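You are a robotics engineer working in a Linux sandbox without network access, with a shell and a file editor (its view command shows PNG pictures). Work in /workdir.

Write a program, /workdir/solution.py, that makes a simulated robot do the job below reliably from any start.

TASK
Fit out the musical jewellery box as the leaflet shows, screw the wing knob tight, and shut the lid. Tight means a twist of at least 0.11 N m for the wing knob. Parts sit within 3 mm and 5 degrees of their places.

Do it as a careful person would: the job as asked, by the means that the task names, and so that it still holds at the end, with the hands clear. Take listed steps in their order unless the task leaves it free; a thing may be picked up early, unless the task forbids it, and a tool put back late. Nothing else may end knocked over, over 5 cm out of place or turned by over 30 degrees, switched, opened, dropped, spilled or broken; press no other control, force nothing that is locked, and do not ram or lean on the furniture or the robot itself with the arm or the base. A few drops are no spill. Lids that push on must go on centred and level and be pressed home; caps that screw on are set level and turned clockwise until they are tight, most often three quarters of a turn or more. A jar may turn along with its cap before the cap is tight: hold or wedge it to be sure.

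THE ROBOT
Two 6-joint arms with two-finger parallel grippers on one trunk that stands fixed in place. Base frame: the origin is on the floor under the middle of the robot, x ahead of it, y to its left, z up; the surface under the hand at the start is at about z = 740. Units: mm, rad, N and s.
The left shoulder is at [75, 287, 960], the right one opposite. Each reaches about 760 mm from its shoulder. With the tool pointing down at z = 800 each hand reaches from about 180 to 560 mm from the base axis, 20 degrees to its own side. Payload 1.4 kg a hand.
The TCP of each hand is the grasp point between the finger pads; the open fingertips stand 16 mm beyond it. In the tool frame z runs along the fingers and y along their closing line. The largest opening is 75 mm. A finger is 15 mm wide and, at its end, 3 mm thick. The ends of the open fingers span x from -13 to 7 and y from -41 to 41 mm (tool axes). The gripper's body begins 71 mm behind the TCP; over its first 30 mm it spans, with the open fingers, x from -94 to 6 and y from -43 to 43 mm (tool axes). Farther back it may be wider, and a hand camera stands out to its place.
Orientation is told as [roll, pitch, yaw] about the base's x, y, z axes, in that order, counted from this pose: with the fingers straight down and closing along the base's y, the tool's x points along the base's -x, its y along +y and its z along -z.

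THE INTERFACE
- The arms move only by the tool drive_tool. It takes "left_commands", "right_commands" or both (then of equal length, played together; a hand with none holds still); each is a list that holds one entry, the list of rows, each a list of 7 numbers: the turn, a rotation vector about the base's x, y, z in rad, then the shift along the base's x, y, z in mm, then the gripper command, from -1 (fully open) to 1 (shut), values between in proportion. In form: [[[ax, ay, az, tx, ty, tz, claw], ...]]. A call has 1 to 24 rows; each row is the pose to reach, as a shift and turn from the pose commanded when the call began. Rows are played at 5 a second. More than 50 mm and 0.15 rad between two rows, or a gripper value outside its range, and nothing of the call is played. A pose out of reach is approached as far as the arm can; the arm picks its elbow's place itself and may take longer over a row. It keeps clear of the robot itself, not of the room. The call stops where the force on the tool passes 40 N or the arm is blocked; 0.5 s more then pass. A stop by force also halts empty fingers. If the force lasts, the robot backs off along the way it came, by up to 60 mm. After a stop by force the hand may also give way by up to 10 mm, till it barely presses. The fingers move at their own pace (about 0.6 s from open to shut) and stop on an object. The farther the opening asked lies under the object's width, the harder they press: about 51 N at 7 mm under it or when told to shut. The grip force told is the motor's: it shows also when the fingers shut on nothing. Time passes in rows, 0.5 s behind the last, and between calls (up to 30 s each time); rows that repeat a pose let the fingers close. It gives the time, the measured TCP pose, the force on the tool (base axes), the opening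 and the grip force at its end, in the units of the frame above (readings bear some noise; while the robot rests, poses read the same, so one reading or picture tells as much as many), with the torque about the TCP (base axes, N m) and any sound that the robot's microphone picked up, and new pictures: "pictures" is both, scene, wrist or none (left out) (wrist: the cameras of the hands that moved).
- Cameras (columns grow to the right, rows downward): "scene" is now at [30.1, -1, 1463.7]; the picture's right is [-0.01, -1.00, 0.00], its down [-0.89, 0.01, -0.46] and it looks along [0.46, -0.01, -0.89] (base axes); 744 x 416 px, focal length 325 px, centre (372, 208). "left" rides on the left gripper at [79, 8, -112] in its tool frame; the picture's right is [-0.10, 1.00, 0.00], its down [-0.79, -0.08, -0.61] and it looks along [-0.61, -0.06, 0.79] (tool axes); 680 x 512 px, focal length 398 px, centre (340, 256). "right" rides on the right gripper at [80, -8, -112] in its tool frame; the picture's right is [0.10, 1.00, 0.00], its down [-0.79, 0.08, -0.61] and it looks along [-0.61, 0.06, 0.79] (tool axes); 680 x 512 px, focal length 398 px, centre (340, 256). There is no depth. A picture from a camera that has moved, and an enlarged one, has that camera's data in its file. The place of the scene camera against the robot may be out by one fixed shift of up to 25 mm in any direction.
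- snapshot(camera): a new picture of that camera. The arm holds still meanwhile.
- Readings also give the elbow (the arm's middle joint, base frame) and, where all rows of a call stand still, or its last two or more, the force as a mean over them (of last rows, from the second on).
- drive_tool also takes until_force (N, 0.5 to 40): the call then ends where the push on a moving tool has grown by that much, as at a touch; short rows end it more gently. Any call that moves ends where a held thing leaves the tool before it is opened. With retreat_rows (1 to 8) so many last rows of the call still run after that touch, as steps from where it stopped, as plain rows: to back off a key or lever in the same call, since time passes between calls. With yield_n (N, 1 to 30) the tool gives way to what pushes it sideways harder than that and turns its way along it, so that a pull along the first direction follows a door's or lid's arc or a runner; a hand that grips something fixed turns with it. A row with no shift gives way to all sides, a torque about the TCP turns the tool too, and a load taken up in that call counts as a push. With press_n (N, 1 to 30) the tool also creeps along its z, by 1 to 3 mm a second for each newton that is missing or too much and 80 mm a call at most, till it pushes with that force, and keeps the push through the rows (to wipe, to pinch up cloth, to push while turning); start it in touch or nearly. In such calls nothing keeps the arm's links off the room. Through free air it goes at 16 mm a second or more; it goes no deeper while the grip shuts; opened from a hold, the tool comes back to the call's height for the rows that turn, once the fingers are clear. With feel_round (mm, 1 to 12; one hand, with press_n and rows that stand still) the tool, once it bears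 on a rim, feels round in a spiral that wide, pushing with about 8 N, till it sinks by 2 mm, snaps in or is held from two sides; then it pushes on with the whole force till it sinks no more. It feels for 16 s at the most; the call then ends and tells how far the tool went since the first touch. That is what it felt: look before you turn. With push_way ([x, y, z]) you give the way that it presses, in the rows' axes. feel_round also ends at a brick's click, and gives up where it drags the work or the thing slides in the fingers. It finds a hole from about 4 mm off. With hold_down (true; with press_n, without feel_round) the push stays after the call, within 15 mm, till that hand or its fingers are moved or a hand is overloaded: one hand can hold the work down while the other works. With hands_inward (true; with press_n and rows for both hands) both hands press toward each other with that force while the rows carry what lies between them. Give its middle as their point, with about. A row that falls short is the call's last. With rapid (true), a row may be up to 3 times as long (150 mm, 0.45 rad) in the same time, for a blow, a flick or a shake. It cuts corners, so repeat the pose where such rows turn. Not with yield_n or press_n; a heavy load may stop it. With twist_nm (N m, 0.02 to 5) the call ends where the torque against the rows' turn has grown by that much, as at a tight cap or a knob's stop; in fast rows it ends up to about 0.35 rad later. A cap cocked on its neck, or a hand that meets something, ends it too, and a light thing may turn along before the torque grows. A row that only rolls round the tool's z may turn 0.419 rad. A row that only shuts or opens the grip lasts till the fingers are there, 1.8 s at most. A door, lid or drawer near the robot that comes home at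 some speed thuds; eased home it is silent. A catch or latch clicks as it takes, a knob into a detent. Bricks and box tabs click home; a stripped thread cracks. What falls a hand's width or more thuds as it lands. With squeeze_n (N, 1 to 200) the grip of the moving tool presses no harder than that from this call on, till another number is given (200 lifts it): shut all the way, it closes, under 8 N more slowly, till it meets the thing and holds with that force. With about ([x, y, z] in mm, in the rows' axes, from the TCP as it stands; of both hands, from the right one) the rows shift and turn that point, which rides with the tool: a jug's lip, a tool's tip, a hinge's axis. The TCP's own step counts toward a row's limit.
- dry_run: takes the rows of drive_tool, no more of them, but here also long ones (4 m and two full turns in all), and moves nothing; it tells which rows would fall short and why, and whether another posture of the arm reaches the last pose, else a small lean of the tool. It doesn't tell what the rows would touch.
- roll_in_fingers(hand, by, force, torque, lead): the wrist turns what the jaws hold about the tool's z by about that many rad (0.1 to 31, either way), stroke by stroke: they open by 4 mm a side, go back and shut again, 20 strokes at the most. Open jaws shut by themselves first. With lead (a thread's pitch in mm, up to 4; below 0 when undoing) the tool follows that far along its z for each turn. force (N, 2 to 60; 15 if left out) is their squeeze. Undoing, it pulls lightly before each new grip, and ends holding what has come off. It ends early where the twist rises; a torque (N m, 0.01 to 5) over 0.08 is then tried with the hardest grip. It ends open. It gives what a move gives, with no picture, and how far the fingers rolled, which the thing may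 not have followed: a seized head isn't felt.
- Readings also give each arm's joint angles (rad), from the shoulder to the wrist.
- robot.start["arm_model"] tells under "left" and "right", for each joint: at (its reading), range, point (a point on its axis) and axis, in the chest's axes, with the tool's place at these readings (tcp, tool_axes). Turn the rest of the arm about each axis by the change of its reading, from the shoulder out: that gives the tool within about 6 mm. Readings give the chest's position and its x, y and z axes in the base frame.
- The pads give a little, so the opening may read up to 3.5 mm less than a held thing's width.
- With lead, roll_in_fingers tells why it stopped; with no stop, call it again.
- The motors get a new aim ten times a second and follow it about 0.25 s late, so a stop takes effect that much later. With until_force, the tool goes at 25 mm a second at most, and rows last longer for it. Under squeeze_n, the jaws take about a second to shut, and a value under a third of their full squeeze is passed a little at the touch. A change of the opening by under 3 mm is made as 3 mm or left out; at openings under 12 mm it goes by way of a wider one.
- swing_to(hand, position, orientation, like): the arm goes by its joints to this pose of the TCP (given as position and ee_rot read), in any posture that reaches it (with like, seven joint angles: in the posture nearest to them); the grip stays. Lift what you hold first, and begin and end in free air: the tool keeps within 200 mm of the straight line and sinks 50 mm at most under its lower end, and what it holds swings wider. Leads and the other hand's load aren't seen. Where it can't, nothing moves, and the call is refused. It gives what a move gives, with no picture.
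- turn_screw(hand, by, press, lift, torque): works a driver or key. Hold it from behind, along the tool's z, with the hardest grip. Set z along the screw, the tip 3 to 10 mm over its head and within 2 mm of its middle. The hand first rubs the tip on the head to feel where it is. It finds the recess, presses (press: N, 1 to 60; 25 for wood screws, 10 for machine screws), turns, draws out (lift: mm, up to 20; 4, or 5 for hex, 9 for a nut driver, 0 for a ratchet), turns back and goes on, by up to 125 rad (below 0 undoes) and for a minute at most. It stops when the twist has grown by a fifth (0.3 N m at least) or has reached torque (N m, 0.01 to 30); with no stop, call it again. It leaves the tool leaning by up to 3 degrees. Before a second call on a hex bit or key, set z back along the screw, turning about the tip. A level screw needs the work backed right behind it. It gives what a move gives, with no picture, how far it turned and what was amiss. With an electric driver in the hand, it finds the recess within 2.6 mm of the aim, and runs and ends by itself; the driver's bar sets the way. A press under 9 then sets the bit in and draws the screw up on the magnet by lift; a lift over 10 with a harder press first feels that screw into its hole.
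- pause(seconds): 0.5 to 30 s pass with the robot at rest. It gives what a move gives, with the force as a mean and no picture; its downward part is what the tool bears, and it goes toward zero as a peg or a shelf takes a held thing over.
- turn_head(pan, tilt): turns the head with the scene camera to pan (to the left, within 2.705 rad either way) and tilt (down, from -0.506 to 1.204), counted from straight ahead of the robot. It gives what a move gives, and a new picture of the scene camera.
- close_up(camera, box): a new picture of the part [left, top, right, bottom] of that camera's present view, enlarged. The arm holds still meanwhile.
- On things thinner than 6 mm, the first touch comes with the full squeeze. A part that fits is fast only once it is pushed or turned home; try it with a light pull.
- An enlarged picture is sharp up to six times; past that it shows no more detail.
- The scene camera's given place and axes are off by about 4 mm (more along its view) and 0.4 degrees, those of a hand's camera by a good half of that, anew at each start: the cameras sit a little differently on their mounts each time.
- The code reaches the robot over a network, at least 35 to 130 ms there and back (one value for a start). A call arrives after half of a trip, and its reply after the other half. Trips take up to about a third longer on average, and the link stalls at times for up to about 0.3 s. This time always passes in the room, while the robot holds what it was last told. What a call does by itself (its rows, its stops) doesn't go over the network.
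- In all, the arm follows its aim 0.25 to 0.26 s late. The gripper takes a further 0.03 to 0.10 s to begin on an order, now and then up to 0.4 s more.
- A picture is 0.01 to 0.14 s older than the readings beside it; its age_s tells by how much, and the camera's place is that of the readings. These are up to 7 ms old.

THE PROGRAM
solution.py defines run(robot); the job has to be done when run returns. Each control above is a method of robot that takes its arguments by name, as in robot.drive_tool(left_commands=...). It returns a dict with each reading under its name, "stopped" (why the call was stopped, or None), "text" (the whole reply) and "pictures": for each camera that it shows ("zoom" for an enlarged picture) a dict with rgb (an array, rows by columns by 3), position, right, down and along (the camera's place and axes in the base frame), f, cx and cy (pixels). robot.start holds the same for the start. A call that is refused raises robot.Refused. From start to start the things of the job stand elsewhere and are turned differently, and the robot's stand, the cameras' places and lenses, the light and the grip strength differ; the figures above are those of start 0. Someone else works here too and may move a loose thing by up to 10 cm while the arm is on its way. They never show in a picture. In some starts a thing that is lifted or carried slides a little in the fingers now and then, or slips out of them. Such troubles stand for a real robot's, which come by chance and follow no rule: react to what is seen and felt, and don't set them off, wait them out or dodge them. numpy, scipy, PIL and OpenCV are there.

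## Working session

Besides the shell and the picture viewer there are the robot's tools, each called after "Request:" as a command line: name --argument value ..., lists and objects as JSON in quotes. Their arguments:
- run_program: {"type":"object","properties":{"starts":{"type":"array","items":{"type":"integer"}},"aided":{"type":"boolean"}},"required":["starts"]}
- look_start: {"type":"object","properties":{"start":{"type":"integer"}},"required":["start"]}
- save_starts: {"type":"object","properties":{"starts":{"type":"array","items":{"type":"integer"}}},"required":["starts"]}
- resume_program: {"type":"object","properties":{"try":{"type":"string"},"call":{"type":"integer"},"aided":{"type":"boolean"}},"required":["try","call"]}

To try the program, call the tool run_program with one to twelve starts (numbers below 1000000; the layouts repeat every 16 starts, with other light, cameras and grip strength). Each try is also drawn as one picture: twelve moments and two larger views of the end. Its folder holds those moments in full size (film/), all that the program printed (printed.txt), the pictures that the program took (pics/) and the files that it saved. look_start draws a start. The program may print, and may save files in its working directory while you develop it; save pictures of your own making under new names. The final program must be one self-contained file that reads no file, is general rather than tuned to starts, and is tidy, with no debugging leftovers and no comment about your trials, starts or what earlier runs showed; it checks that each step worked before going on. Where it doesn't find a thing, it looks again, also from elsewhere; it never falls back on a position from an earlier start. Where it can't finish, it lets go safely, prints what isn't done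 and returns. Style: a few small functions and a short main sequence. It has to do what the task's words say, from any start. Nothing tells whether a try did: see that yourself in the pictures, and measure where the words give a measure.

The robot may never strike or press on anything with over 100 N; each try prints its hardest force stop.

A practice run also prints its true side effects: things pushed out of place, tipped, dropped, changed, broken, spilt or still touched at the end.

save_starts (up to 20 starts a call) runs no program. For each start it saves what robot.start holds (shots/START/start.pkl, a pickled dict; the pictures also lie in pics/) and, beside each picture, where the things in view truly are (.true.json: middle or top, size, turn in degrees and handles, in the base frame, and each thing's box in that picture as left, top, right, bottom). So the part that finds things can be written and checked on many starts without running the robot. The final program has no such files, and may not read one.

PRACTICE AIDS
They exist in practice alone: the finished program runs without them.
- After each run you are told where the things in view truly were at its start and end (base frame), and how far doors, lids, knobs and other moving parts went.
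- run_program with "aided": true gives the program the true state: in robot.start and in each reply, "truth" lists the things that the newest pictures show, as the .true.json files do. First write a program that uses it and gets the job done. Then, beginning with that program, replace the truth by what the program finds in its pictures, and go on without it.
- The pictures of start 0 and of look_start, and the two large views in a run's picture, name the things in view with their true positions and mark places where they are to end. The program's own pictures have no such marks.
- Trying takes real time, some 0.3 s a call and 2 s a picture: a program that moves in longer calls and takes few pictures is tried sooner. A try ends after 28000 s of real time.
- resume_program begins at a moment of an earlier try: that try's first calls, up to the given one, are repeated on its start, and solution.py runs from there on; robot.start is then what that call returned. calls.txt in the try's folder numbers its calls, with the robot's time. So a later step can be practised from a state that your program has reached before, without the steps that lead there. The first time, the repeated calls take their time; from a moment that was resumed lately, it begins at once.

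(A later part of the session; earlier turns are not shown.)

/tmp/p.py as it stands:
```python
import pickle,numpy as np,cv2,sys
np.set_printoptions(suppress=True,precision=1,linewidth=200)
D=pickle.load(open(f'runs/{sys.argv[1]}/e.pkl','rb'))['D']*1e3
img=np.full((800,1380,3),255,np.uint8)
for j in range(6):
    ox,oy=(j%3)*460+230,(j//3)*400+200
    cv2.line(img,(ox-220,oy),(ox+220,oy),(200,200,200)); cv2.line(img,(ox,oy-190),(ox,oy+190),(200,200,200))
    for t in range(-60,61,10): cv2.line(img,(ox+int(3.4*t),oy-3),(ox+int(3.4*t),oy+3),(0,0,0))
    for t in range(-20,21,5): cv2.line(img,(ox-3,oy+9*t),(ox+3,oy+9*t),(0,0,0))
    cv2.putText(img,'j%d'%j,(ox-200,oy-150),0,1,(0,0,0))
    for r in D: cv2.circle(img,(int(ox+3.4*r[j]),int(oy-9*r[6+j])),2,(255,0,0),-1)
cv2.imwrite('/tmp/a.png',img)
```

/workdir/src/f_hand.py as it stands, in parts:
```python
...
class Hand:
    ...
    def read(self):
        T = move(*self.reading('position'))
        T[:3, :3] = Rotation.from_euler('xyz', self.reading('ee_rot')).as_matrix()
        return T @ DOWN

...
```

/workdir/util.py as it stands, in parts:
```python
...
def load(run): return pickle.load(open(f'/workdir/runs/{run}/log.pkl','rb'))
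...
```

```bash
cd /workdir; cat src/b_shape.py src/c_fit.py src/d_models.py
```

```text
# ---------------------------------------------------------------- shapes

def block(x0, x1, y0, y1, z0, z1):
    return np.array([(x, y, z) for x in (x0, x1) for y in (y0, y1) for z in (z0, z1)], float)


def lathe(profile, x=0.0, y=0.0, sides=24):
    """An upright round body from (radius, height) pairs."""
    a = np.arange(sides) * 2 * np.pi / sides
    return np.array([(x + r * np.cos(t), y + r * np.sin(t), z) for r, z in profile for t in a])


def slab(length, width, radius, profile, sides=4):
    """A body with a rounded oblong plan from (inset, height) pairs."""
    points = []
    for k, (sx, sy) in enumerate(((1, 1), (-1, 1), (-1, -1), (1, -1))):
        for a in (k + np.linspace(0, 1, sides + 1)) * np.pi / 2:
            points += [(sx * (length / 2 - radius) + (radius - inset) * np.cos(a),
                        sy * (width / 2 - radius) + (radius - inset) * np.sin(a), z) for inset, z in profile]
    return np.array(points)


def disc(radius, x, y, z, sides=16):
    """A hole or a dot, of which only the rim matters."""
    return lathe([(radius, z), (radius, z + 0.05)], x, y, sides)


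def plank(corners, thickness=5.1):
    return np.array([(x, y, z) for x, z in corners for y in (-thickness / 2, thickness / 2)])


def rounding(radius, z, way):
    """The (inset, height) pairs of a rounded top (way 1) or bottom (way -1)."""
    return [(radius * (1 - np.cos(a)), z - way * radius * (1 - np.sin(a))) for a in np.linspace(0, np.pi / 2, 4)]


class Shape:
    """A union of convex solids, with points spread along their edges."""

    def __init__(self, solids, step=2.0, crease=35):
        self.solids, self.step, self.crease, self.planes, rows = solids, step, crease, [], []
        self.corners = np.vstack(solids)
        self.low, self.high, self.radius = self.corners.min(0), self.corners.max(0), np.hypot(*self.corners[:, :2].T).max()
        first = 0
        for corners in solids:
            hull = ConvexHull(corners)
            self.planes.append(np.unique(hull.equations.round(5), axis=0))
            for i, others in enumerate(hull.neighbors):
                for k, j in enumerate(others):
                    n1, n2 = hull.equations[i, :3], hull.equations[j, :3]
                    if i < j and n1 @ n2 < 0.99999:
                        a, b = np.delete(hull.simplices[i], k)
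                        n = max(1, round(norm(corners[b] - corners[a]) / step))
                        rows += [(first + a, first + b, (m + 0.5) / n, *n1, *n2) for m in range(n)]
            first += len(corners)
        rows = np.array(rows)
        self.ends, self.share = rows[:, :2].astype(int), rows[:, 2:3]
        a, b = self.corners[self.ends[:, 0]], self.corners[self.ends[:, 1]]
        self.points = a + (b - a) * self.share
        self.along = (b - a) / np.linalg.norm(b - a, axis=1, keepdims=True)
        self.n1, self.n2 = rows[:, 3:6], rows[:, 6:9]
        self.sharp = (self.n1 * self.n2).sum(1) < np.cos(crease * DEG)
        touching = sum(((self.points @ p[:, :3].T + p[:, 3]).max(1) < 0.02).astype(int) for p in self.planes)
        self.free = touching < 2

    def hides(self, eye, points, margin=-0.05):
        """Which points lie behind or in the shape, grown by margin, as seen from eye."""
        hidden = np.zeros(len(points), bool)
        for p in self.planes:
            at_eye, at_point = (p[:, :3] @ spots.T + p[:, 3:] - margin for spots in (eye[None], points))
            cross = at_eye / (at_eye - at_point + 1e-12)
            enter = np.where((at_eye > 0) & (at_point <= 0), cross, 0).max(0)
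            leave = np.where((at_eye <= 0) & (at_point > 0), cross, 1).min(0)
            hidden |= (enter < leave) & ~((at_eye > 0) & (at_point > 0)).any(0)
        return hidden

    def distance(self, points):
        """How far the nearest of the points lies outside the shape, up to 12 mm."""
        points = points.T.copy()
        near = points[:, ((points > self.low[:, None] - 12) & (points < self.high[:, None] + 12)).all(0)]
        return min(12, *((p[:, :3] @ near + p[:, 3:]).max(0).min() for p in self.planes)) if near.size else 12

    def edges(self, eye):
        """The numbers of the edge points that show from eye."""
        sight = eye - self.points
        f1, f2 = (sight * self.n1).sum(1) > 0, (sight * self.n2).sum(1) > 0
        found = np.flatnonzero(self.free & ((f1 != f2) | (self.sharp & f1)))
        return found[~self.hides(eye, self.points[found])]


@cache
def squashed(shape, axis, ratio):
    return Shape([solid * np.where(np.arange(3) == axis, max(ratio, 0.5), 1) for solid in shape.solids], shape.step, shape.crease)


def joined(*placed, step=3.0):
    return Shape([apply(T, solid) for shape, T in placed for solid in shape.solids], step)


# ---------------------------------------------------------------- fitting shapes to pictures

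class View:
    """A picture and the pose of its camera."""

    def __init__(self, picture):
        self.rgb, self.f = picture['rgb'], picture['f']
        self.centre = np.array([picture['cx'], picture['cy']]) - 0.5
        self.size = np.array(self.rgb.shape[1::-1])
        self.pose = move(*picture['position'])
        self.pose[:3, :3] = Rotation.from_matrix(np.c_[picture['right'], picture['down'], picture['along']]).as_matrix()
        self.tone = cv2.GaussianBlur(np.log(self.rgb.astype(np.float32) + 20), (0, 0), 0.7)
        self.blockers, self.mask = [], np.ones(self.rgb.shape[:2], bool)

    @property
    def eye(self):
        return self.pose[:3, 3]

    def project(self, points):
        p = apply(inv(self.pose), points)
        return self.centre + self.f * p[..., :2] / np.maximum(p[..., 2:], 1)

    def on_level(self, pixels, z):
        rays = np.c_[(np.reshape(pixels, (-1, 2)) - self.centre) / self.f, np.ones(np.size(pixels) // 2)]
        rays = rays @ self.pose[:3, :3].T
        return self.eye + rays * (z - self.eye[2]) / rays[:, 2:]

    def shows(self, points, border=4):
        uv = self.project(points)
        seen = ((uv > border) & (uv < self.size - 1 - border)).all(1) & ((points - self.eye) @ self.pose[:3, 2] > 20)
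        seen[seen] = self.mask[tuple(uv[seen].astype(int).T[::-1])]
        for shape, T, margin in self.blockers:
            seen[seen] = ~shape.hides(apply(inv(T), self.eye), apply(inv(T), points[seen]), margin)
        return seen

    def silhouette(self, shape, T):
        covered = np.zeros(self.mask.shape, np.uint8)
        for solid in shape.solids:
            cv2.fillConvexPoly(covered, cv2.convexHull(self.project(apply(T, solid)).astype(np.int32)), 1)
        return covered > 0

    def sample(self, uv):
        uv = uv.astype(np.float32)
        return cv2.remap(self.tone, uv[..., 0], uv[..., 1], cv2.INTER_LINEAR, borderMode=cv2.BORDER_REPLICATE)


def contrast(step):
    """How much two neighbouring tones differ; a change of hue counts more than one of brightness."""
    grey = step.mean(-1, keepdims=True)
    return np.sqrt(grey[..., 0] ** 2 + 3 * ((step - grey) ** 2).sum(-1))


def outline(view, shape, T):
    """The edge points of a posed shape that the view shows: numbers, places, pixels and outward unit normals."""
    index = shape.edges(apply(inv(T), view.eye))
    index = index[view.shows(apply(T, shape.points[index]))]
    points = apply(T, shape.points[index])
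    uv = view.project(points)
    tangent, outward = (view.project(points + 0.1 * way[index] @ T[:3, :3].T) - uv for way in (shape.along, shape.n1 + shape.n2))
    normal = tangent[:, ::-1] * (1, -1) / (np.linalg.norm(tangent, axis=1, keepdims=True) + 1e-9)
    return index, points, uv, np.copysign(1, (normal * outward).sum(1, keepdims=True)) * normal


def rarity(normal):
    """Weights, of mean one, that give the few edges in an odd direction their say."""
    sector = np.round(np.arctan2(normal[:, 1], normal[:, 0]) * 8 / np.pi).astype(int) % 8
    counts = np.bincount(sector, minlength=8)
    weight = (counts + np.roll(counts, 1) + np.roll(counts, -1) + 0.03 * len(normal))[sector] ** -0.7
    return sector, weight / weight.mean()


def edge_profiles(view, uv, normal, reach):
    """Edge strength, from 0 to 1, at whole pixels along each normal."""
    offsets = np.arange(-reach - 2, reach + 3)
    line = uv[:, None] + offsets[:, None] * normal[:, None]
    side = (normal[:, ::-1] * (1, -1))[:, None]
    tones = [view.sample(line + k * side) for k in (-1.5, 0, 1.5)]
    mean = sum(tones) / 3
    across = contrast(mean[:, 2:] - mean[:, :-2]) / 2
    along = contrast(tones[2] - tones[0])[:, 1:-1] / 3
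    strength = np.maximum(across - 0.8 * along - 0.006, 0)
    return strength / (strength + 0.03), across


def match_edges(view, uv, normal, reach):
    """For each point, the offset along its normal to the likeliest edge, and how sure that edge is."""
    strength, across = edge_profiles(view, uv, normal, reach)
    peak = (across[:, 1:-1] >= across[:, 2:]) & (across[:, 1:-1] > across[:, :-2])
    offsets = np.arange(-reach, reach + 1)
    merit = peak * strength[:, 1:-1] * np.exp(-0.5 * (offsets / (0.7 * reach)) ** 2)
    best, rows = merit.argmax(1), np.arange(len(uv))
    a, b, c = (across[rows, best + k] for k in range(3))
    fine = np.clip(0.5 * (a - c) / (a - 2 * b + c - 1e-9), -0.5, 0.5)
    return offsets[best] + fine, (peak * strength[:, 1:-1])[rows, best]


def refine(views, shape, T, spread, reaches=(10, 6, 4, 3, 2), prior=None):
    """Draws a posed shape onto the edges in the views.

    spread is the prior's doubt in mm and rad and, where a seventh is given, the pixels by which blur may swell the outline.
    Gives the pose, the share of its outline that is borne out, and the pose's information matrix."""
    prior = T if prior is None else prior
    belief = np.diag(1 / np.r_[spread, 1e-4][:7] ** 2)
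    support, information = 0.0, belief
    for reach in reaches:
        rows, offsets, sure = [], [], []
        for view in views:
            _, points, uv, normal = outline(view, shape, T)
            if len(uv):
                offset, weight = match_edges(view, uv, normal, reach)
                local = apply(inv(view.pose), points)
                slope = np.c_[normal, -(normal * local[:, :2]).sum(1) / local[:, 2]] * view.f / local[:, 2:]
                slope = slope @ view.pose[:3, :3].T
                rows.append(np.c_[slope, np.cross(points - T[:3, 3], slope), np.ones(len(uv))])
                offsets.append(offset)
                sure.append(weight * rarity(normal)[1])
        if sum(map(len, rows)) < 10:
            return T, 0.0, belief[:6, :6]
        rows, offsets, sure = np.vstack(rows), np.concatenate(offsets), np.concatenate(sure)
        d, back = np.zeros(7), np.r_[between(T, prior), 0]
        for scale in reach * np.array([0.7, 0.45, 0.3, 0.22]):
            weight = sure / (1 + ((offsets - rows @ d) / scale) ** 2) ** 2 / max(1.0, 2 * scale) ** 2
            information = belief + rows.T @ (rows * weight[:, None])
            d = np.linalg.solve(information, rows.T @ (weight * offsets) + belief @ back)
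        support = float(np.mean(sure * np.exp(-0.5 * (offsets - rows @ d) ** 2)))
        T = nudge(T, d[:6])
    return T, support, information[:6, :6]


def slide_onto(view, shape, T, reach, turns=(0.0,), grain=1.2, keep=3):
    """The best few poses among those that are T slid across the view and turned about the vertical."""
    poses = [nudge(T, np.array([0, 0, 0, 0, 0, angle])) for angle in turns]
    drawn = [(M, *outline(view, shape, M)[1:]) for M in poses]
    drawn = [item for item in drawn if len(item[1]) > 10]
    if not drawn:
        return []
    scale = view.f / np.mean([apply(inv(view.pose), points)[:, 2].mean() for _, points, _, _ in drawn])
    cell = max(1.0, grain * scale)
    n = int(np.ceil(reach * scale / cell))
    spanned = np.vstack([uv for _, _, uv, _ in drawn])
    corner = spanned.min(0) - (n + 2) * cell
    grid = corner + cell * np.moveaxis(np.indices((np.ptp(spanned, axis=0) / cell).astype(int) + 2 * n + 6), 0, -1)
    grid = grid.transpose(1, 0, 2).astype(np.float32)
    tone = cv2.remap(cv2.GaussianBlur(view.tone, (0, 0), 0.45 * cell), grid, None, cv2.INTER_LINEAR)
    seen = ndimage.minimum_filter(cv2.remap(view.mask.astype(np.uint8), grid, None, cv2.INTER_NEAREST), 5) > 0
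    gy, gx = np.gradient(tone, axis=(0, 1))
    slopes = np.array([contrast(gx * np.cos(a) + gy * np.sin(a)) for a in np.arange(8) * np.pi / 8])
    maps = np.maximum(slopes - np.roll(slopes, 4, 0) - 0.006, 0)
    maps = np.where(seen, maps / (maps + 0.04), 0.2).astype(np.float32)
    windows = np.lib.stride_tricks.sliding_window_view(maps, (2 * n + 1, 2 * n + 1), (1, 2))
    found = []
    for M, _, uv, normal in drawn:
        thin = 1 + len(uv) // 300
        col, row = (np.round((uv[::thin] - corner) / cell).astype(int) - n).T
        sector, weight = rarity(normal[::thin])
        score = np.average(windows[sector, row, col], axis=0, weights=weight)
        for r, c in np.argwhere((score == ndimage.maximum_filter(score, 5)) & (score > 0.75 * score.max())):
            found.append((score[r, c], move(*view.pose[:3, :2] @ (c - n, r - n) * cell / scale) @ M))
    return [M for _, M in sorted(found, key=lambda item: -item[0])[:keep]]


def locate(view, shape, T, spread, reach, variants=((0,) * 6,)):
    """The best fit of a shape within reach mm of T, or of T nudged by one of the variants, and its support."""
    def best(guesses):
        rough = sorted((refine([view], shape, M, spread, (9, 6, 4), T) for M in guesses), key=lambda fit: -fit[1])
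        return max((refine([view], shape, M, spread, (4, 3, 2, 2), T) for M, _, _ in rough[:3]), key=lambda fit: fit[1])

    grain = max(0.8, shape.radius / 60)
    starts = [nudge(T, np.array(d)) for d in variants]
    fit = best([T] + [M for start in starts for M in slide_onto(view, shape, start, reach, grain=grain, keep=2)])
    for _ in range(3):
        rival = best(neighbours(view, shape, fit[0], fit[2])) if fit[1] else fit
        if rival[1] < fit[1] + 0.01:
            break
        fit = rival
    return fit[:2]


def neighbours(view, shape, T, information):
    """Poses that put the outline some pixels away, since a fit may have caught on an edge next to the right one."""
    _, points, uv, normal = outline(view, shape, T)
    units = np.array([1, 1, 1, *[1 / shape.radius] * 3])
    for way in np.linalg.eigh(information * units * units[:, None])[1].T * units:
        moved = view.project(apply(nudge(T, way) @ inv(T), points)) - uv
        size = min(1 / (np.sqrt(np.mean((moved * normal).sum(1) ** 2)) + 1e-6), 0.012 * shape.radius + 0.2)
        yield from (nudge(T, pixels * size * way) for pixels in (-12, -5, 5, 12))


# ---------------------------------------------------------------- the gripper and the kit

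TIP = 15.7
FINGER = ((TIP, -5.9, 6.2, 2.68), (-14.1, -27.6, 8.5, 6.1), (-51.3, -51.3, 8.5, 21.5), (-69, -64, 8.5, 21.6))
RAIL = block(-94, 4, -58, 58, -80, -66)
LENS = Shape([lathe([(35, -165), (55, -135), (55, -95), (35, -65)], 80, 0, 8)], 15)  # the room that the robot keeps round a camera


def fingers(gap, sections=FINGER):
    """Both fingers in the tool frame, from their sections: z, least x, greatest x and thickness."""
    rings = [[(x, gap / 2 + y, z) for x, y in ((a, 0), (b, 0), (b, thick), (a, 0.8 * thick))]
             for z, a, b, thick in sections]
    return [np.array(p + q) * (1, side, 1) for side in (1, -1) for p, q in zip(rings, rings[1:])]


@cache
def gripper(gap):
    """The fingers, and with some room to spare the rail, the wrist and the camera."""
    return Shape(fingers(gap) + [block(-96, 11, -gap / 2 - 26, gap / 2 + 26, -80, -66), block(-98, 10, -58, 58, -108, -76),
                                 lathe([(42, -108), (62, -140), (62, -240)], -44, 0, 10),
                                 block(0, 108, -25, 25, -142, -106)], step=8)


HINGE = move(0, 67.45, 34)
BOX = Shape([block(-105, 105, -60, 60, 0, 6)]
            + [block(-112, 112, 60 * s, 67 * s, 0, 34) for s in BOTH]
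            + [block(105 * s, 112 * s, -60, 60, 0, 34) for s in BOTH]
            + [block(a, b, 57 * s, 60 * s, 6, 31) for s in BOTH for a, b in ((-102, -38.2), (-31.8, 31.8), (38.2, 102))]
            + [block(102 * s, 105 * s, 3.2 * t, 60 * t, 6, 31) for s in BOTH for t in BOTH]
            + [lathe([(2.3, 6), (2.3, 13.3), (1.5, 17.3)], 21 * s, 37.5, 12) for s in BOTH]
            + [lathe([(1.8, 71.3 * s - 10), (1.8, 71.3 * s + 10)], 35, 67, 12)[:, ::-1] for s in BOTH], step=3)
LID = Shape([block(-112, 112, a, b, 0, 33) for a, b in ((-134.45, -127.55), (-7.3, -0.45))]
            + [block(105 * s, 112 * s, -127.55, -7.3, 0, 33) for s in BOTH]
            + [block(-105, 105, a, b, 29.6, 33) for a, b in ((-127.55, -117.6), (-17.5, -7.3))]
            + [block(95.2 * s, 105 * s, -117.6, -17.5, 29.6, 33) for s in BOTH], step=4)


def lid_at(angle):
    return HINGE @ turn('x', -angle)


@cache
def with_lid(angle):
    return joined((BOX, move()), (LID, lid_at(angle)))


OPEN_BOX = with_lid(np.pi)
CONTENTS = Shape([block(-104, 104, -59, 59, 0, 37.5), block(-14, 14, 24, 51, 37.5, 60)], 10)
LONG_DIVIDER = Shape([plank([(-102.8, 0), (102.8, 0), (104.6, 1.8), (104.6, 12.5), (-104.6, 12.5), (-104.6, 1.8)]),
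                      plank([(31.9, 12.5), (31.9, 23.5), (30.7, 26), (-30.7, 26), (-31.9, 23.5), (-31.9, 12.5)])]
                     + [plank([(38.1, 12.5), (104.6, 12.5), (104.6, 26), (39.3, 26), (38.1, 23.5)]) * (s, 1, 1)
                        for s in BOTH], step=1.5)
SHORT_DIVIDER = Shape([plank([(-59.5, 13.3), (59.5, 13.3), (59.5, 26), (-59.5, 26)])]
                      + [plank([(3, 0), (57.7, 0), (59.5, 1.8), (59.5, 13.3), (3, 13.3)]) * (s, 1, 1) for s in BOTH],
                      step=1.5)
RACK = Shape([block(-45, 45, -62.5, 62.5, 0, 8)]
             + [block(-45, 45, y + 3.1 * s, y + 9.1 * s, 8, 15) for y in (-45, 0, 45) for s in BOTH], step=3)
MOVEMENT = Shape([slab(56, 44, 2, [(0, 0), (0, 4)], 2), lathe([(13, 4), (13, 22), (12, 23)], 0, 8),
                  lathe([(2.55, 23), (2.55, 34), (1.7, 35)], 0, 8, 12),
                  lathe([(5.55, -16.7), (5.55, 16.7)], 11.7, -14.4, 16)[:, ::-1]]
                 + [disc(3, 21 * s, 8, 4) for s in BOTH]
                 + [block(18.9 * s, 23.1 * s, -20, -9, 4, 22.9) for s in BOTH], step=1.5)
COVER = Shape([slab(62, 52.4, 2.2, [(0, 0), (0, 4.8)], 2), disc(3.4, 0, 8, 4.8)], step=1.5)
KNOB = Shape([lathe([(6, 0), (6, 12), (5, 13)]), disc(2.85, 0, 0, -0.05, 12), block(-8.5, 8.5, -2, 2, 13.1, 22)]
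             + [lathe([(7.5, -2.03), (7.5, 2.03)], 8.5 * s, 18.5)[:, [0, 2, 1]] for s in BOTH], step=1)
ROLL = Shape([slab(20.7, 53, 2, [(0, 0), (0, 17.6)], 2), slab(20.7, 53.3, 9.5, [(0, 17.6)] + rounding(6, 31.5, 1), 3)],
             step=1.5, crease=170)
PILLOW = Shape([slab(62, 49, 8.8, rounding(6.1, 0, -1) + rounding(5.8, 34, 1), 3)], step=2)
PAD = Shape([slab(62, 51.8, 1, [(0, 0), (0, 29.2)], 2)]
            + [disc(1.95, 14.2 * i, 13.2 * j, 29.6, 8) for i in (-1.5, -0.5, 0.5, 1.5) for j in (-1, 0, 1)], step=2)
REST = Shape([slab(130, 60, 1.5, [(0, 0), (0, 5)], 1)], step=3)
LEAFLET = Shape([np.array([(x, y + k, z) for x in (-210, 210) for y, z in ((0, 0), (130, 265)) for k in (0, 4)], float)],
                step=5)
STAND = Shape([block(-200, 167, -430, 430, 805, 875)] + [lathe([(65, 875), (65, 1020)], 60, 300 * s, 12) for s in BOTH],
              step=15)
```

```bash
cd /workdir; cat src/l_lid.py; cat dev/ed.py; cat dev/p.py; cat build.sh
```

```text
# ---------------------------------------------------------------- the lid

BALANCE = 73 * DEG  # the lid falls shut from below this angle and open from above it
OVERLAP = 24  # how far the fingers that carry the lid reach past its edge
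BACK = 55  # how far a hand draws back to be clear of the lid


def lifting(spot, lean, flip):
    """The pose and the gap, for each angle of the lid, of fingers that hold it by a wall."""
    way = turn('x', lean) @ turn('z', np.pi / 2) if abs(spot[0]) > 100 else turn('y', lean)
    return lambda angle: (lid_at(angle) @ move(*spot, 9) @ way @ turn('z', flip) @ move(z=8 - TIP), 22)


def carrying(top, spot, swings, leans, flip):
    """The same for open fingers that carry an edge of the lid between them and at last slide out from under it."""
    def at(angle):
        swing, lean = (np.interp(angle, (0.2, top), ends[::-1]) for ends in (swings, leans))
        tipped = np.clip((BALANCE - angle) / (12 * DEG), 0, 1)
        gap = min(75, 33 * np.cos(lean) + (OVERLAP + 33 * abs(np.sin(lean))) * abs(np.tan(lean)) + 12)
        inset = 1 / max(np.sin(swing) / (112 - abs(spot[0])), np.cos(swing) / (134.45 + spot[1]))
        edge = (move(*spot, 33 * (1 - tipped)) @ turn('z', np.sign(spot[0]) * swing)
                @ move(y=-inset) @ turn('x', -np.pi / 2 - lean))
        across = np.interp(tipped, (0, 1), (gap / 2 - 4 - OVERLAP * max(0, np.tan(lean)), -gap / 2))
        overlap = min(OVERLAP, (16 - spot[1]) * angle - 3)
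        return lid_at(angle) @ edge @ move(0, across, overlap - TIP) @ turn('z', flip), gap
    return at


def lift_tracks():
    spots = [*product((-108.5, 108.5), (-55, -75, -100, -115)), *product((-92, -45, 0, 45, 92), [-131])]
    return [(40 / -spot[1], lifting(spot, lean, flip))
            for spot, lean, flip in product(spots, np.radians(range(-60, 61, 6)), (0, np.pi))]


def fork_tracks(top):
    choices = {(96, 118.5): (0, 20, 40, 55, 70, 85, 100), (96, 85): (45, 57, 70, 85, 100), (96, 60): (68, 90, 110),
               (45, 118.5): (0, 22, 45)}
    edges = [((x * s, -y), swings) for s in BOTH for (x, y), choice in choices.items()
             for swings in product(np.radians(choice), repeat=2) if abs(swings[0] - swings[1]) < 50 * DEG]
    return [(100 / -spot[1] + abs(swings[0] - swings[1]) + abs(leans[0]) + leans[1] + 0.7 * (np.cos(flip) * spot[0] < 0),
             carrying(top, spot, swings, leans, flip))
            for (spot, swings), leans, flip in product(edges, np.radians([*product((-38, -24, -5, 18), (28, 42))]), (0, np.pi))]


def workable(bench, box, tracks, top, end):
    """The handiest tracks, each with its cost and hand, that keep clear of everything from the angle top to end."""
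    def stances(track, count):
        T, gap = track(top)
        return [(T @ move(z=-BACK), gap, top)] + [(*track(angle), angle) for angle in np.linspace(top, end, count)]

    def cost(hand, poses):
        return (0.2 / max(min(leeway(hand.solve(box @ T)) for T, _, _ in poses), 0.01)) ** 2

    def clear(hand, poses):
        things = bench.obstacles(hand, bench.box, *bench.contents()) + [(BOX, box), (CONTENTS, box)]
        return cost(hand, poses) < 12 and all(
            clearance(box @ T, gap, things[:2]) > 6 and clearance(box @ T, gap, things[2:]) > 0.5
            and clearance(box @ T, gap + 8, [(LID, box @ lid_at(angle))]) > 2 for T, gap, angle in poses)

    rated = sorted(((extra + cost(hand, poses), hand, track) for extra, track in tracks for poses in [stances(track, 4)]
                    for hand in bench.hands), key=lambda way: way[0])
    return [way for hand in bench.hands for way in islice(
        (way for way in rated if way[1] is hand and way[0] < 12 and clear(hand, stances(way[2], 2 + int(5 * abs(top - end))))), 100)]


def lid_plan(bench, box):
    """How one hand raises the lid and the other takes it over: the cost, the angle for that, and each hand with its track."""
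    best = [np.inf]
    for top in np.radians((98, 112, 126, 140, 152, 162)):
        lifts = workable(bench, box, lift_tracks(), top, np.pi)
        forks = workable(bench, box, fork_tracks(top), top, 0.04) if lifts else []
        arms = [[(*way, skeleton(way[1], [box @ way[2](top)[0] @ move(z=-back) for back in (0, BACK)])) for way in ways]
                for ways in (lifts, forks)]
        for (a, lifter, lift, one), (b, carrier, fork, other) in product(*arms):
            room = (cdist(one[:, :3], other[:, :3]) - one[:, 3:] - other[:, 3]).min() if lifter is not carrier else 0
            if room > 22 and (cost := a + b + 2 * top + (35 / room) ** 2) < best[0]:
                best = cost, top, lifter, lift, carrier, fork
    note('lid plan', box[:2, 3].round(), best[0], best[1:] and (round(best[1] / DEG), best[2].side))
    return best


def fit_lid(bench, view, angles, spread, reach, variants=((0,) * 6,)):
    """The pose of the box, the support and the angle of the lid that fit a view best, from these first guesses."""
    view.blockers += [(CONTENTS, bench.box.pose, 0)]
    fits = [(*locate(view, with_lid(angle), bench.box.pose, spread, reach, variants), angle) for angle in angles]
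    for step in np.radians((4, 2, 1)):
        T, _, angle = max(fits, key=lambda fit: fit[1])
        fits += [(*refine([view], with_lid(near), T, spread, (6, 4, 3, 2, 2), bench.box.pose)[:2], near)
                 for near in np.clip((angle - step, angle + step), 0, np.pi)]
    return max(fits, key=lambda fit: fit[1])


def watch_lid(bench, *angles):
    """Sees from the head where the box stands; gives the angle of its lid, which is near one of these."""
    view = head_view(bench.link, apply(bench.box.pose, np.vstack([with_lid(angle).corners for angle in angles])))
    view.pose = raised(view.pose, bench.rise)
    view.blockers = [(gripper(round(hand.gap)), hand.pose, 8) for hand in bench.hands]
    T, support, angle = fit_lid(bench, view, angles, (20, 20, 1, 0.003, 0.003, 0.1), 35,
                                [(0, 0, 0, 0, 0, yaw) for yaw in (-0.1, 0, 0.1)])
    note('head lid', support, angle / DEG, between(bench.box.pose, T))
    if support < 0.35:
        raise Trouble('the lid is not to be seen')
    bench.place(bench.box, flat(*T[:2, 3], heading(T)))
    bench.box.kind = replace(JEWEL_BOX, shape=with_lid(angle))
    return angle


def sight_lid(bench, hand, angle, reach):
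    """Mends the hand's pose by a look at the box with its lid near that angle; false if the box isn't seen."""
    view, other = hand.look(), bench.other(hand)
    view.pose = hand.pose @ hand.mount
    view.blockers = [(gripper(round(other.gap)), other.pose, 0)]
    T, support, angle = fit_lid(bench, view, [angle], reach * np.array([0.8, 0.8, 0.8, 0.002, 0.002, 0.002]), reach)
    note('lid', support, angle / DEG, between(bench.box.pose, T))
    if support > 0.45:
        hand.correct(bench.box.pose @ inv(T) @ hand.pose)
    return support > 0.45


def swing_lid(bench, hand, track, start, end, step, lift):
    """Takes the hand along its track, bearing so many N of the lid's weight."""
    angles = np.linspace(start, end, int(abs(end - start) / step) + 2)[1:]
    hand.follow([hand.solve(bench.box.pose @ track(angle)[0]) for angle in angles], -lift)


def pinch_lid(bench, hand, track):
    """Takes the open lid by a wall."""
    T, gap = track(np.pi)
    hand.grip(gap)
    bench.reach(hand, bench.box.pose @ T)
    for height, reach in ((55, 25), (28, 5)):
        hand.glide(raised(bench.box.pose @ T, height))
        bench.sight(hand, bench.box, reach)
    hand.glide(bench.box.pose @ T, 5)
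    hand.settle(bench.box.pose @ T, 1.5)
    hand.slacken()
    hand.grip(0, 30)
    note('lid grip', hand.gap, hand.reading('finger_force'))
    if not 4.5 < hand.gap < 10:
        raise Trouble('the fingers missed the lid')


def fork_lid(bench, hand, track, angle):
    """Puts open fingers round the edge of the lid that the other hand holds up."""
    T, gap = track(angle)
    T = bench.box.pose @ T
    hand.grip(75)
    bench.go(hand, T @ move(z=-BACK))
    hand.glide(T @ move(z=10 - BACK), 6)
    if not sight_lid(bench, hand, angle, 20):
        raise Trouble('the raised lid is not to be seen')
    hand.glide(T @ move(z=20 - BACK), 5)
    hand.glide(T, 5)
    hand.grip(gap)


def lower_lid(bench, hand, track, top):
    stops = [top, *(angle for angle in np.radians((135, 118, 100, 85, 70, 58, 42, 32, 22, 12)) if angle < top - 4 * DEG)]
    for start, end in pairwise(stops):
        hand.grip(track(start)[1])
        swing_lid(bench, hand, track, start, end, 2.5 * DEG, 1.0 * (end < BALANCE))
        if 35 * DEG < end < 45 * DEG:
            sight_lid(bench, hand, end, 8)
            tell(bench, None)
    hand.settle(bench.box.pose @ track(stops[-1])[0], 1.5)
    tell(bench, None)
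    for start, end in pairwise(np.radians((12, 8, 4, 0))):
        swing_lid(bench, hand, track, start, end, 0.6 * DEG, 1)
        tell(bench, None)
    hand.glide(hand.pose @ move(z=-30), 6)


def pass_lid_down(bench, top, lifter, lift, carrier, fork):
    """One hand raises the lid, and the other takes it over and lets it down."""
    pinch_lid(bench, lifter, lift)
    try:
        swing_lid(bench, lifter, lift, np.pi, top, 3 * DEG, 2.5)
        tell(bench, None)
        angle = watch_lid(bench, *top + np.radians((-8, 0, 8, 16)))
        if lifter.gap < 4.5 or abs(angle - top) > 20 * DEG:
            raise Trouble('the lid has slipped')
        fork_lid(bench, carrier, fork, angle)
    except Trouble:
        back_off(carrier)
        bench.park(carrier)
        if lifter.gap > 4.5:
            swing_lid(bench, lifter, lift, top, np.pi, 3 * DEG, 2.5)
        raise
    tell(bench, None)
    lifter.slacken()
    lifter.grip(24)
    lifter.glide(lifter.pose @ move(z=-BACK), 6)
    bench.park(lifter)
    lower_lid(bench, carrier, fork, angle)
    bench.box.kind = replace(JEWEL_BOX, shape=with_lid(0))


def lid_angle(bench):
    bench.park(*bench.hands)
    return watch_lid(bench, 0, 10 * DEG, np.pi)


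def nearer_places(bench):
    """Poses to which the open box can be drawn toward the robot, along one of its sides."""
    box = bench.box.pose
    way = min((s * box[:3, k] for k in (0, 1) for s in BOTH), key=lambda axis: axis[0])
    others = np.vstack([apply(t.pose, t.kind.shape.points) for t in bench.standing(bench.box, *bench.contents())])
    return list(takewhile(lambda T: T[0, 3] > 360 and OPEN_BOX.distance(apply(inv(T), others[others[:, 0] < box[0, 3] + 100])) > 5,
                          (move(*way * distance) @ box for distance in (28, 60, 90, 120, 150))))


def draw_box(bench, goal):
    """Slides the box to the goal by its lid."""
    ways = [(cost + effort(hand, goal @ track(np.pi)[0]), hand, track)
            for cost, hand, track in workable(bench, bench.box.pose, lift_tracks(), 170 * DEG, np.pi)]
    cost, hand, track = min(ways, key=lambda way: way[0], default=(np.inf, None, None))
    if cost == np.inf:
        raise Trouble('the box cannot be drawn nearer')
    pinch_lid(bench, hand, track)
    bench.home = bench.box.pose if bench.home is None else bench.home
    hand.glide(raised(goal @ track(np.pi)[0], 2), 4)
    bench.place(bench.box, goal)
    let_go(hand, 24)


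def shut(bench):
    """Shuts the lid; a box that stands too far off for that is first drawn nearer."""
    while lid_angle(bench) > np.pi / 2:
        plan, goal = lid_plan(bench, bench.box.pose), None
        bound = plan[0] - 2.5
        for T in nearer_places(bench):
            if bound > 8 and (cost := lid_plan(bench, T)[0]) < bound:
                bound, goal = cost - 1.5, T
        if goal is not None:
            draw_box(bench, goal)
        elif plan[0] < np.inf:
            pass_lid_down(bench, *plan[1:])
            break
        else:
            raise Trouble('no hands can shut the lid')
    if lid_angle(bench) > 2.5 * DEG:
        raise Trouble('the lid is not shut')


def push_back(bench):
    """Pushes the shut box back to where it stood, if it was drawn nearer."""
    for _ in range(4):
        away = np.zeros(2) if bench.home is None else apply(inv(bench.box.pose), bench.home[:3, 3])[:2]
        if norm(away) < 35:
            return
        quarter = round(np.arctan2(away[1], away[0]) * 2 / np.pi)
        face = bench.box.pose @ turn('z', quarter * np.pi / 2) @ move((-120, -75)[quarter % 2], 0, 22)
        ways = [(hand, [face @ move(along) @ turn('y', -lean) @ turn('z', roll) @ DOWN @ move(z=-TIP)
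                        for along in (-20, abs(away).max() - 12)])
                for hand, lean, roll in product(bench.hands, np.radians((20, 30)), np.radians((-90, 90)))]
        hand, (start, end) = min(ways, key=lambda way: sum(
            effort(way[0], T) + 100 * (clearance(T, 12, bench.obstacles(way[0])[:2]) < 8) for T in way[1]))
        hand.grip(12)
        bench.reach(hand, start)
        hand.glide(start)
        hand.glide(end, 5)
        bench.place(bench.box, move(*between(start, end)[:3] - 20 * face[:3, 0]) @ bench.box.pose)
        hand.glide(move(*-20 * face[:3, 0]) @ end)
        hand.glide(raised(hand.pose, LIFT))
        lid_angle(bench)
    raise Trouble('the box does not go back')
def sub(f,a,b):
    f='/workdir/src/'+f if '/' not in f else f
    s=open(f).read(); assert s.count(a)==1,(f,s.count(a),a); open(f,'w').write(s.replace(a,b))
def redo(f,name,new):
    """replaces a def/class (top level or method) by new text"""
    import re
    f='/workdir/src/'+f; L=open(f).read().split('\n'); idx=[i for i,l in enumerate(L) if re.match(r'\s*(def|class) %s\b'%name,l)]
    i=min(idx,key=lambda i:len(L[i])-len(L[i].lstrip())); ind=len(L[i])-len(L[i].lstrip()); j=i+1
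    while j<len(L) and (not L[j].strip() or len(L[j])-len(L[j].lstrip())>ind): j+=1
    while not L[j-1].strip(): j-=1
    L[i:j]=new.strip('\n').split('\n') if new.strip() else []
    open(f,'w').write('\n'.join(L))
exec(open('/workdir/dev/fake.py').read())
for s in map(int,sys.argv[1:]):
    b=fake(s); out=[]; t0=time.time()
    for kind,seat in SEATS:
        th=[t for t in b.things if t.kind is kind and t.holder is not b.box and t.pose is not None]
        if not th: continue
        th=min(th,key=lambda t:norm((t.pose-b.box.pose)[:2,3])); o=kind.name.split()[-1][:3]
        for k in range(3):
            try: pick,meet,put=way_for(b,th,seat)
            except Trouble as t: o+=' FAIL(%s)'%type(t).__name__[:3]; break
            f=lambda h:'%s%d'%(h.hand.side[0].upper(),round(tilt(h.place@h.grasp)/DEG))
            o+=' '+f(pick)+('>'+f(put) if meet is not None else '')+('' if put.place[2,3]>742 else '~')+('*' if pick.gap<min(75,pick.width+13) else '')
            th.pose=put.place
            if put.place[2,3]>742: o+='^%d'%put.rise if put.rise else ''; break
        th.slot=seat; th.holder=b.box; th.pose=b.box.pose@seat; out.append(o)
    print(s,'|'.join(out),'%.0fs'%(time.time()-t0),flush=True)
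#!/bin/bash
cd /workdir; cat src/*.py dev/link.py "$@" > solution.py; python3 -c "import ast;ast.parse(open('/workdir/solution.py').read())"
```

```bash
cd /workdir; for r in runs/046_* runs/047_*; do echo "== $r: $(grep -c . $r/notes.txt) $(grep STEP $r/notes.txt | tail -1)"; grep TROUBLE $r/notes.txt | cut -c1-110 | awk '{$1="";$2="";print}' | sort | uniq -c | sort -rn | head -5; done
```

```text
== runs/046_start64: 258 275 425s STEP screw on the wing knob
      2   TROUBLE the wing knob does not go in
      2   TROUBLE no hand can move the wing knob
      1   TROUBLE the wing knob is not where it was
      1   TROUBLE the fingers missed the wing knob
== runs/046_start65: 431 891 1466s STEP shut the lid
      5   TROUBLE the lid is not to be seen
      1   TROUBLE the ring roll has caught on its way in
      1   TROUBLE a move was cut short: stopped in row 8 (left hand): the force on the tool passed its limit a
== runs/046_start67: 151 206 342s STEP fit the cover
      3   TROUBLE no hand can move the cover
      2   TROUBLE the fingers missed the cover
      1   TROUBLE a move was cut short: stopped in row 8 (right hand): the held thing left the tool; the comman
      1   TROUBLE a move was cut short: stopped in row 6 (left hand): the held thing left the tool; the command
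== runs/046_start69: 332 900 1412s STEP fit the ring roll
      3   TROUBLE the fingers missed the wing knob
      2   TROUBLE a move was cut short: row 4 (row 4: the arm would meet the robot's body; short by 4.0 mm and
      1   TROUBLE the ring roll is not where it was
      1   TROUBLE a move was cut short: row 5 (row 5: the arm would meet the robot's body; short by 9.0 mm and
      1   TROUBLE a move was cut short: row 5 (row 5: the arm would meet the robot's body; short by 11.0 mm an
== runs/046_start72: 272 229 375s STEP screw on the wing knob
      3   TROUBLE no wing knob is to be seen
      1   TROUBLE the wing knob is not to be seen in the left hand
      1   TROUBLE no hand can move the wing knob
      1   TROUBLE a move was cut short: row 1 (row 1: the arm would meet the robot's body; short by 10.0 mm an
== runs/046_start77: 252 195 306s STEP fit the cover
      3   TROUBLE the cover does not go in
      3   TROUBLE no hand can move the cover
== runs/047_start80: 179 0 0s STEP fit the long divider
      5   TROUBLE no long divider is to be seen
      1   TROUBLE a move was cut short: stopped in row 1 (left hand): the held thing left the tool; the commanded
== runs/047_start81: 216 263 387s STEP screw on the wing knob
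      9   TROUBLE the box is not where it was
      2   TROUBLE the wing knob does not go in
      1   TROUBLE the wing knob is not where it was
== runs/047_start85: 62 60 96s STEP fit the short divider
      6   TROUBLE no hand can move the short divider
== runs/047_start88: 186 307 433s STEP screw on the wing knob
      1   TROUBLE the fingers missed the wing knob
      1   TROUBLE a move was cut short: row 4 (row 4: the arm would meet the robot's body; short by 5.0 mm and
      1   TROUBLE a move was cut short: row 1 (row 1: the arm would meet the robot's body; short by 18.0 mm and
      1   TROUBLE a move was cut short: row 1 (row 1: the arm would meet the robot's body; short by 17.0 mm and
      1   TROUBLE a move was cut short: row 1 (row 1: the arm would meet the robot's body; short by 14.0 mm and
== runs/047_start93: 339 1330 1554s STEP fit the short divider
      6   TROUBLE the box is not where it was
      5   TROUBLE the short divider does not go in
      1   TROUBLE the long divider does not go in
```

```bash
cd /workdir; ls runs/047_start93 | head -20; ls runs/046_start65 | grep -v fit | head; cat runs/046_start65/notes.txt | cut -c1-170 | sed -n 1,75p
```

```text
calls.txt
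ck.pkl
film
film.png
fit018_0.jpg
fit025_1.jpg
fit030_2.jpg
fit032_3.jpg
fit043_4.jpg
fit043_5.jpg
fit046_6.jpg
fit046_7.jpg
fit049_8.jpg
fit049_9.jpg
fit089_10.jpg
fit089_11.jpg
fit1045_78.jpg
fit1045_79.jpg
fit1071_80.jpg
fit1071_81.jpg
calls.txt
ck.pkl
film
film.png
log.pkl
notes.txt
pics
printed.txt
solution.py
0 0s CHECKPOINT 0 0
0 0s STEP fit the long divider
13 13s survey []
18 32s learn left 0.71 [-9.6 -20.3 9.9 -3.2 -3.0 1.2]
24 48s learn right 0.69 [-24.4 -2.9 -7.5 -2.5 3.4 4.2]
24 48s way long divider 1.57 [('right', 10, 5.1, 25.1, 0), ('right', 10, 5.1, 21.1, 0)]
28 58s sight rack 0.64 [-3.6 3.2 3.1 0.8 0.0 -0.2]
30 60s sight long divider 0.68 [-2.3 1.7 -0.2 0.1 0.0 0.2]
37 67s seize 3.90 5.10
40 71s held 0.65 [-2.0 0.0 -1.7 0.4 -0.3 0.1]
40 71s way long divider 1.08 [('right', False, 5.1, 0, 0), ('right', 10, 5.1, 21.1, 0)]
43 78s held 0.69 [-2.1 0.0 -1.4 0.5 -0.3 0.2]
43 78s sight box 0.68 [-3.4 0.5 -3.5 -0.6 0.0 -0.1]
46 82s held 0.72 [-2.2 0.0 -1.2 0.5 -0.3 0.2]
46 82s sight box 0.67 [-0.5 1.8 -0.2 -0.0 -0.1 0.2]
59 96s peck [6.2 2.6 13.1 0.8 -1.7 -0.1] [-1.0 -1.1 -9.7 -0.4 0.8 -0.1] 1.50
60 98s down 0 [-1.3 -0.0 0.1 -0.1 0.1 0.0]
62 99s held 0.79 [-2.1 0.1 -1.1 0.5 -0.3 0.1]
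62 99s sight box 0.64 [-0.3 -0.3 0.2 0.0 -0.0 -0.1]
62 99s release [-0.7 0.1 -0.1 0.0 0.1 0.1]
67 106s sight box 0.66 [0.8 -0.4 0.2 0.0 -0.0 -0.0]
67 106s inspect long divider 0.89 [-0.9 -0.3 -0.6 -0.0 0.9 0.0]
67 106s proud -0.50
68 106s TRUTH long divider [ 1. -1. 19.] 0 {'tilt': 0, 'foot_top_z': [746.0, 772.0]}
68 106s CHECKPOINT 1 68
68 106s STEP fit the short divider
68 106s way short divider 1.09 [('right', 0, 5.1, 25.1, 0), ('right', 0, 5.1, 21.1, 0)]
72 116s sight rack 0.44 [-1.2 0.9 -3.0 0.6 -0.9 0.4]
74 119s sight short divider 0.56 [0.9 -4.7 3.1 0.0 0.3 0.0]
78 123s seize 4.30 5.10
81 127s held 0.64 [-1.1 0.0 -0.1 0.2 0.7 0.2]
81 127s way short divider 0.84 [('right', False, 5.1, 0, 0), ('right', 1, 5.1, 21.1, 0)]
84 131s held 0.71 [-0.7 -0.2 -0.7 0.4 1.1 0.3]
84 131s sight box 0.67 [-2.5 2.1 -0.9 -0.3 1.5 0.2]
87 135s held 0.74 [-0.8 -0.2 -0.3 0.5 1.1 0.3]
87 135s sight box 0.66 [-0.1 -0.0 0.0 -0.1 0.0 0.0]
94 145s peck [5.8 1.9 10.6 0.5 -1.7 -0.1] [-1.5 0.1 -9.8 -0.4 0.7 0.0] 1.60
95 147s down 0 [-0.3 -0.5 -0.1 -0.1 -0.0 -0.1]
97 147s held 0.79 [-0.1 0.0 -0.3 0.3 0.1 0.1]
97 147s sight box 0.64 [0.1 -0.7 -0.0 -0.0 -0.1 -0.1]
97 147s release [-0.9 0.4 -0.2 0.2 -0.9 0.2]
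102 154s sight box 0.67 [0.1 0.2 0.4 -0.1 -0.1 -0.1]
102 154s inspect short divider 0.91 [-0.1 0.7 -0.4 1.3 0.6 0.2]
102 154s proud 0.22
103 154s TRUTH short divider [35.  -0.2 19. ] 0 {'tilt': 0, 'foot_top_z': [746.0, 772.0]}
103 154s CHECKPOINT 2 103
103 154s STEP fit the short divider
103 154s way short divider 1.17 [('right', 0, 5.1, 25.1, 0), ('right', 0, 5.1, 21.1, 0)]
107 162s sight rack 0.63 [-1.9 -2.3 2.4 1.0 0.4 0.3]
109 164s sight short divider 0.65 [-1.9 0.9 0.3 0.0 -0.3 0.1]
113 168s seize 3.90 5.10
116 172s held 0.54 [1.7 -0.2 0.4 -0.1 -0.5 0.2]
116 172s way short divider 0.88 [('right', False, 5.1, 0, 0), ('right', 0, 5.1, 21.1, 0)]
119 176s held 0.69 [2.0 -0.3 0.3 0.3 0.0 0.4]
119 176s sight box 0.65 [-2.6 1.6 -2.0 -0.6 0.3 0.1]
122 180s held 0.71 [1.9 -0.2 0.2 0.3 -0.1 0.4]
122 180s sight box 0.64 [0.2 0.3 0.1 -0.2 -0.0 -0.0]
126 187s peck [5.4 2.9 13.3 0.7 -1.4 0.2] [-0.8 -0.3 -3.7 -0.3 0.7 0.1] 5.00
127 189s down 0 [-1.4 0.4 10.7 0.1 0.2 0.1]
128 191s down 3 [-1.2 -0.1 10.4 -0.0 0.2 0.1]
130 192s held 0.68 [2.7 0.3 0.3 0.2 -3.0 -0.5]
130 192s sight box 0.64 [-0.5 0.4 -0.2 -0.0 -0.0 0.0]
130 192s release [-1.8 1.1 10.9 0.4 -2.7 1.1]
135 199s sight box 0.62 [-0.2 -0.4 0.4 -0.2 0.3 0.0]
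135 199s inspect short divider 0.74 [-0.2 1.4 1.0 1.3 0.0 0.6]
135 199s proud 1.07
136 199s TRUTH short divider [-36.    1.3  33. ] 0 {'tilt': 14, 'foot_top_z': [746.0, 800.0]}
136 199s CHECKPOINT 3 136
136 199s STEP fit the movement
136 199s way movement 2.05 [('right', 0, 26, 46, 0), ('right', 0, 26, 42, 0)]
141 211s sight movement 0.61 [-7.3 -1.2 -1.1 0.4 0.8 -0.4]
143 213s sight movement 0.62 [-1.7 -1.1 -0.1 -0.1 -0.1 -0.1]
148 218s seize 25.00 26
151 221s held 0.61 [0.6 0.1 0.1 -0.2 1.1 -1.0]
151 221s way movement 1.04 [('right', False, 26, 0, 0), ('right', 1, 26, 42, 0)]
```

View /workdir/runs/046_start65/film.png

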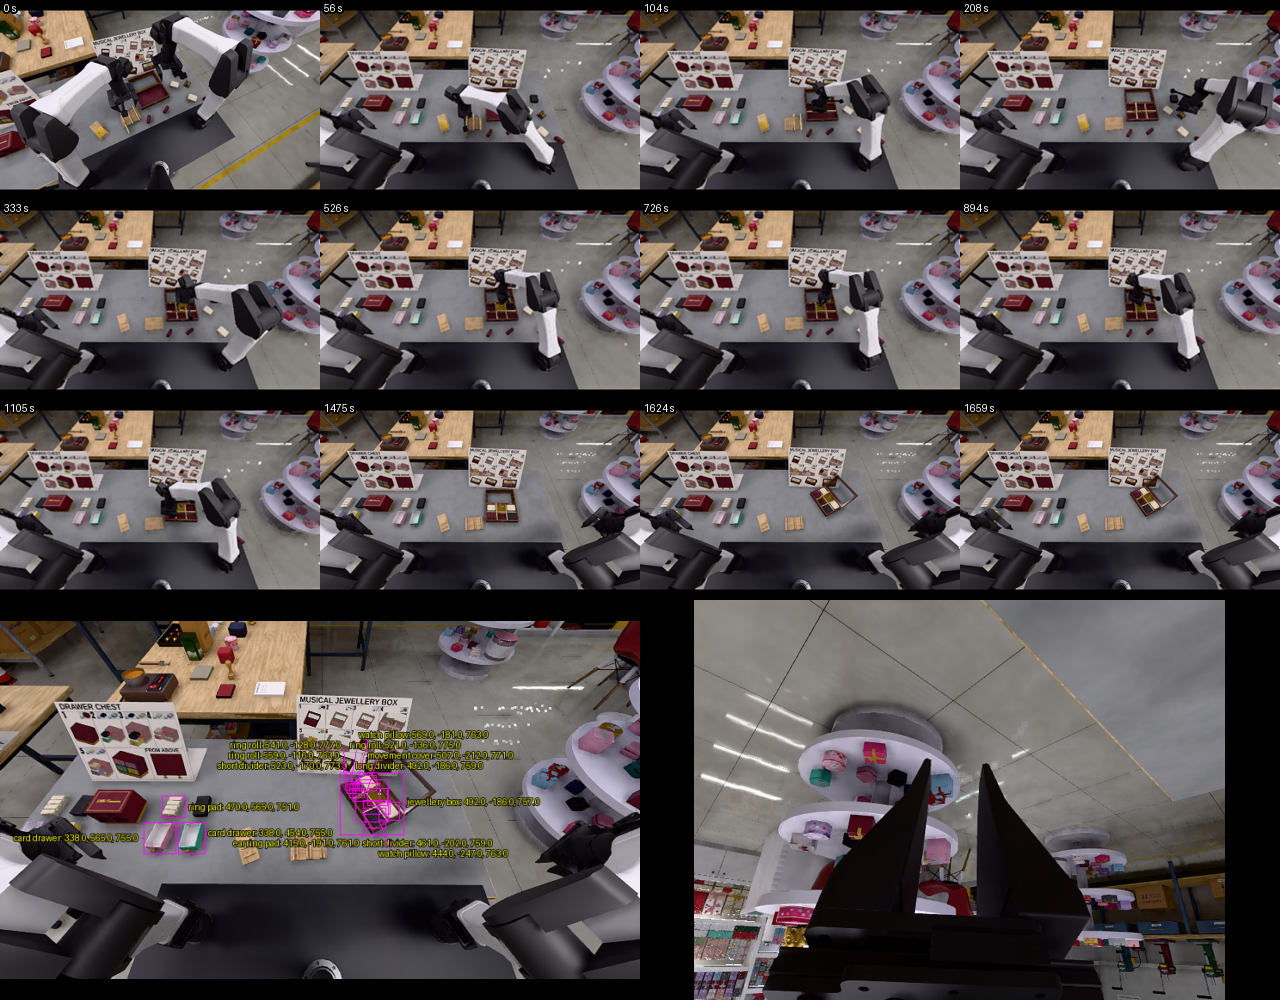

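```bash
cd /workdir; cat > dev/pk.py <<'E'
import sys,glob,pickle,re,numpy as np
for run in sum((sorted(glob.glob('/workdir/runs/%s_*'%a)) for a in sys.argv[1:]),[]):
    L=pickle.load(open(run+'/log.pkl','rb')); lines=open(run+'/notes.txt').read().split('\n'); kind='';side='right'; out={}
    for i,l in enumerate(lines):
        w=l.split()
        if len(w)<3: continue
        if w[2]=='STEP': kind=w[-1][:3] if w[-1]!='divider' else w[-2][:3]
        if w[2]=='peck' and kind!='kno' and int(w[0])<=len(L):
            c=L[int(w[0])-1]; side=[k for k in c['kw'] if 'commands' in k][0].split('_')[0]
            t=np.hypot(*c['r'][side+'_torque'][:2]); F=c['r'][side+'_contact_force'][2]; h=float(re.findall(r'\[(.*?)\]',l)[1].split()[2])
            acc=lines[i+1].split()[2]=='down'
            out.setdefault(kind,[]).append('%s%.0f/%.0f/%.2f'%('*' if acc else '',h,F,t))
    print(run[-11:],' | '.join(k+' '+' '.join(v[-5:]) for k,v in out.items()))
E
python3 dev/pk.py 046 047
```

```text
046_start64 lon *-8/1/0.02 | sho 1/5/0.28 -1/5/0.36 *-9/1/0.03 2/4/0.08 *-6/1/0.06 | mov *-10/1/0.03 | cov *-7/1/0.04
046_start65 lon *-10/2/0.02 | sho *-10/2/0.01 *-4/5/0.37 | mov *-9/0/0.04 | cov *-9/2/0.04 | rol *-10/1/0.02 *-10/1/0.04 *-10/1/0.04 -1/6/0.08 *-10/2/0.04 | pad *-10/2/0.01 | pil *-9/1/0.03 *-10/1/0.03
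046_start67 lon *-12/1/0.03 | sho *-6/6/0.45 *-11/3/0.03 | mov *-10/3/0.10
046_start69 lon *-7/4/0.28 | sho *-11/1/0.05 -3/6/0.55 -3/7/0.61 -3/7/0.57 *-10/1/0.08 | mov *-10/2/0.02 | cov *-8/2/0.05 | rol *-12/1/0.01
046_start72 lon 1/5/0.37 *-9/0/0.05 | sho *-9/1/0.02 *-9/0/0.04 | mov *-10/0/0.02 | cov *-8/1/0.04
046_start77 lon *-10/1/0.01 | sho -4/9/0.60 *-4/9/0.76 *-5/5/0.41 | mov *-10/3/0.11 | cov 7/7/0.25 7/5/0.22 8/6/0.22 8/6/0.24 7/6/0.07
047_start80 
047_start81 lon *-10/1/0.02 | sho 0/7/0.53 -1/7/0.48 *-8/1/0.05 *-10/1/0.06 | mov *-11/2/0.08 | cov 0/7/0.12 *-9/2/0.04
047_start85 lon *-11/2/0.01
047_start88 lon -3/4/0.31 -4/3/0.36 -4/4/0.42 -4/4/0.30 *-9/1/0.07 | sho *-8/1/0.05 *-9/1/0.03 | mov *-10/2/0.13 | cov -2/5/0.13 *-8/3/0.10
047_start93 lon -8/5/0.42 -7/3/0.23 -8/5/0.37 -7/4/0.20 *-9/3/0.22 | sho -7/6/0.23 -4/9/0.16 -7/6/0.21 *-7/5/0.18 *-10/2/0.02
```

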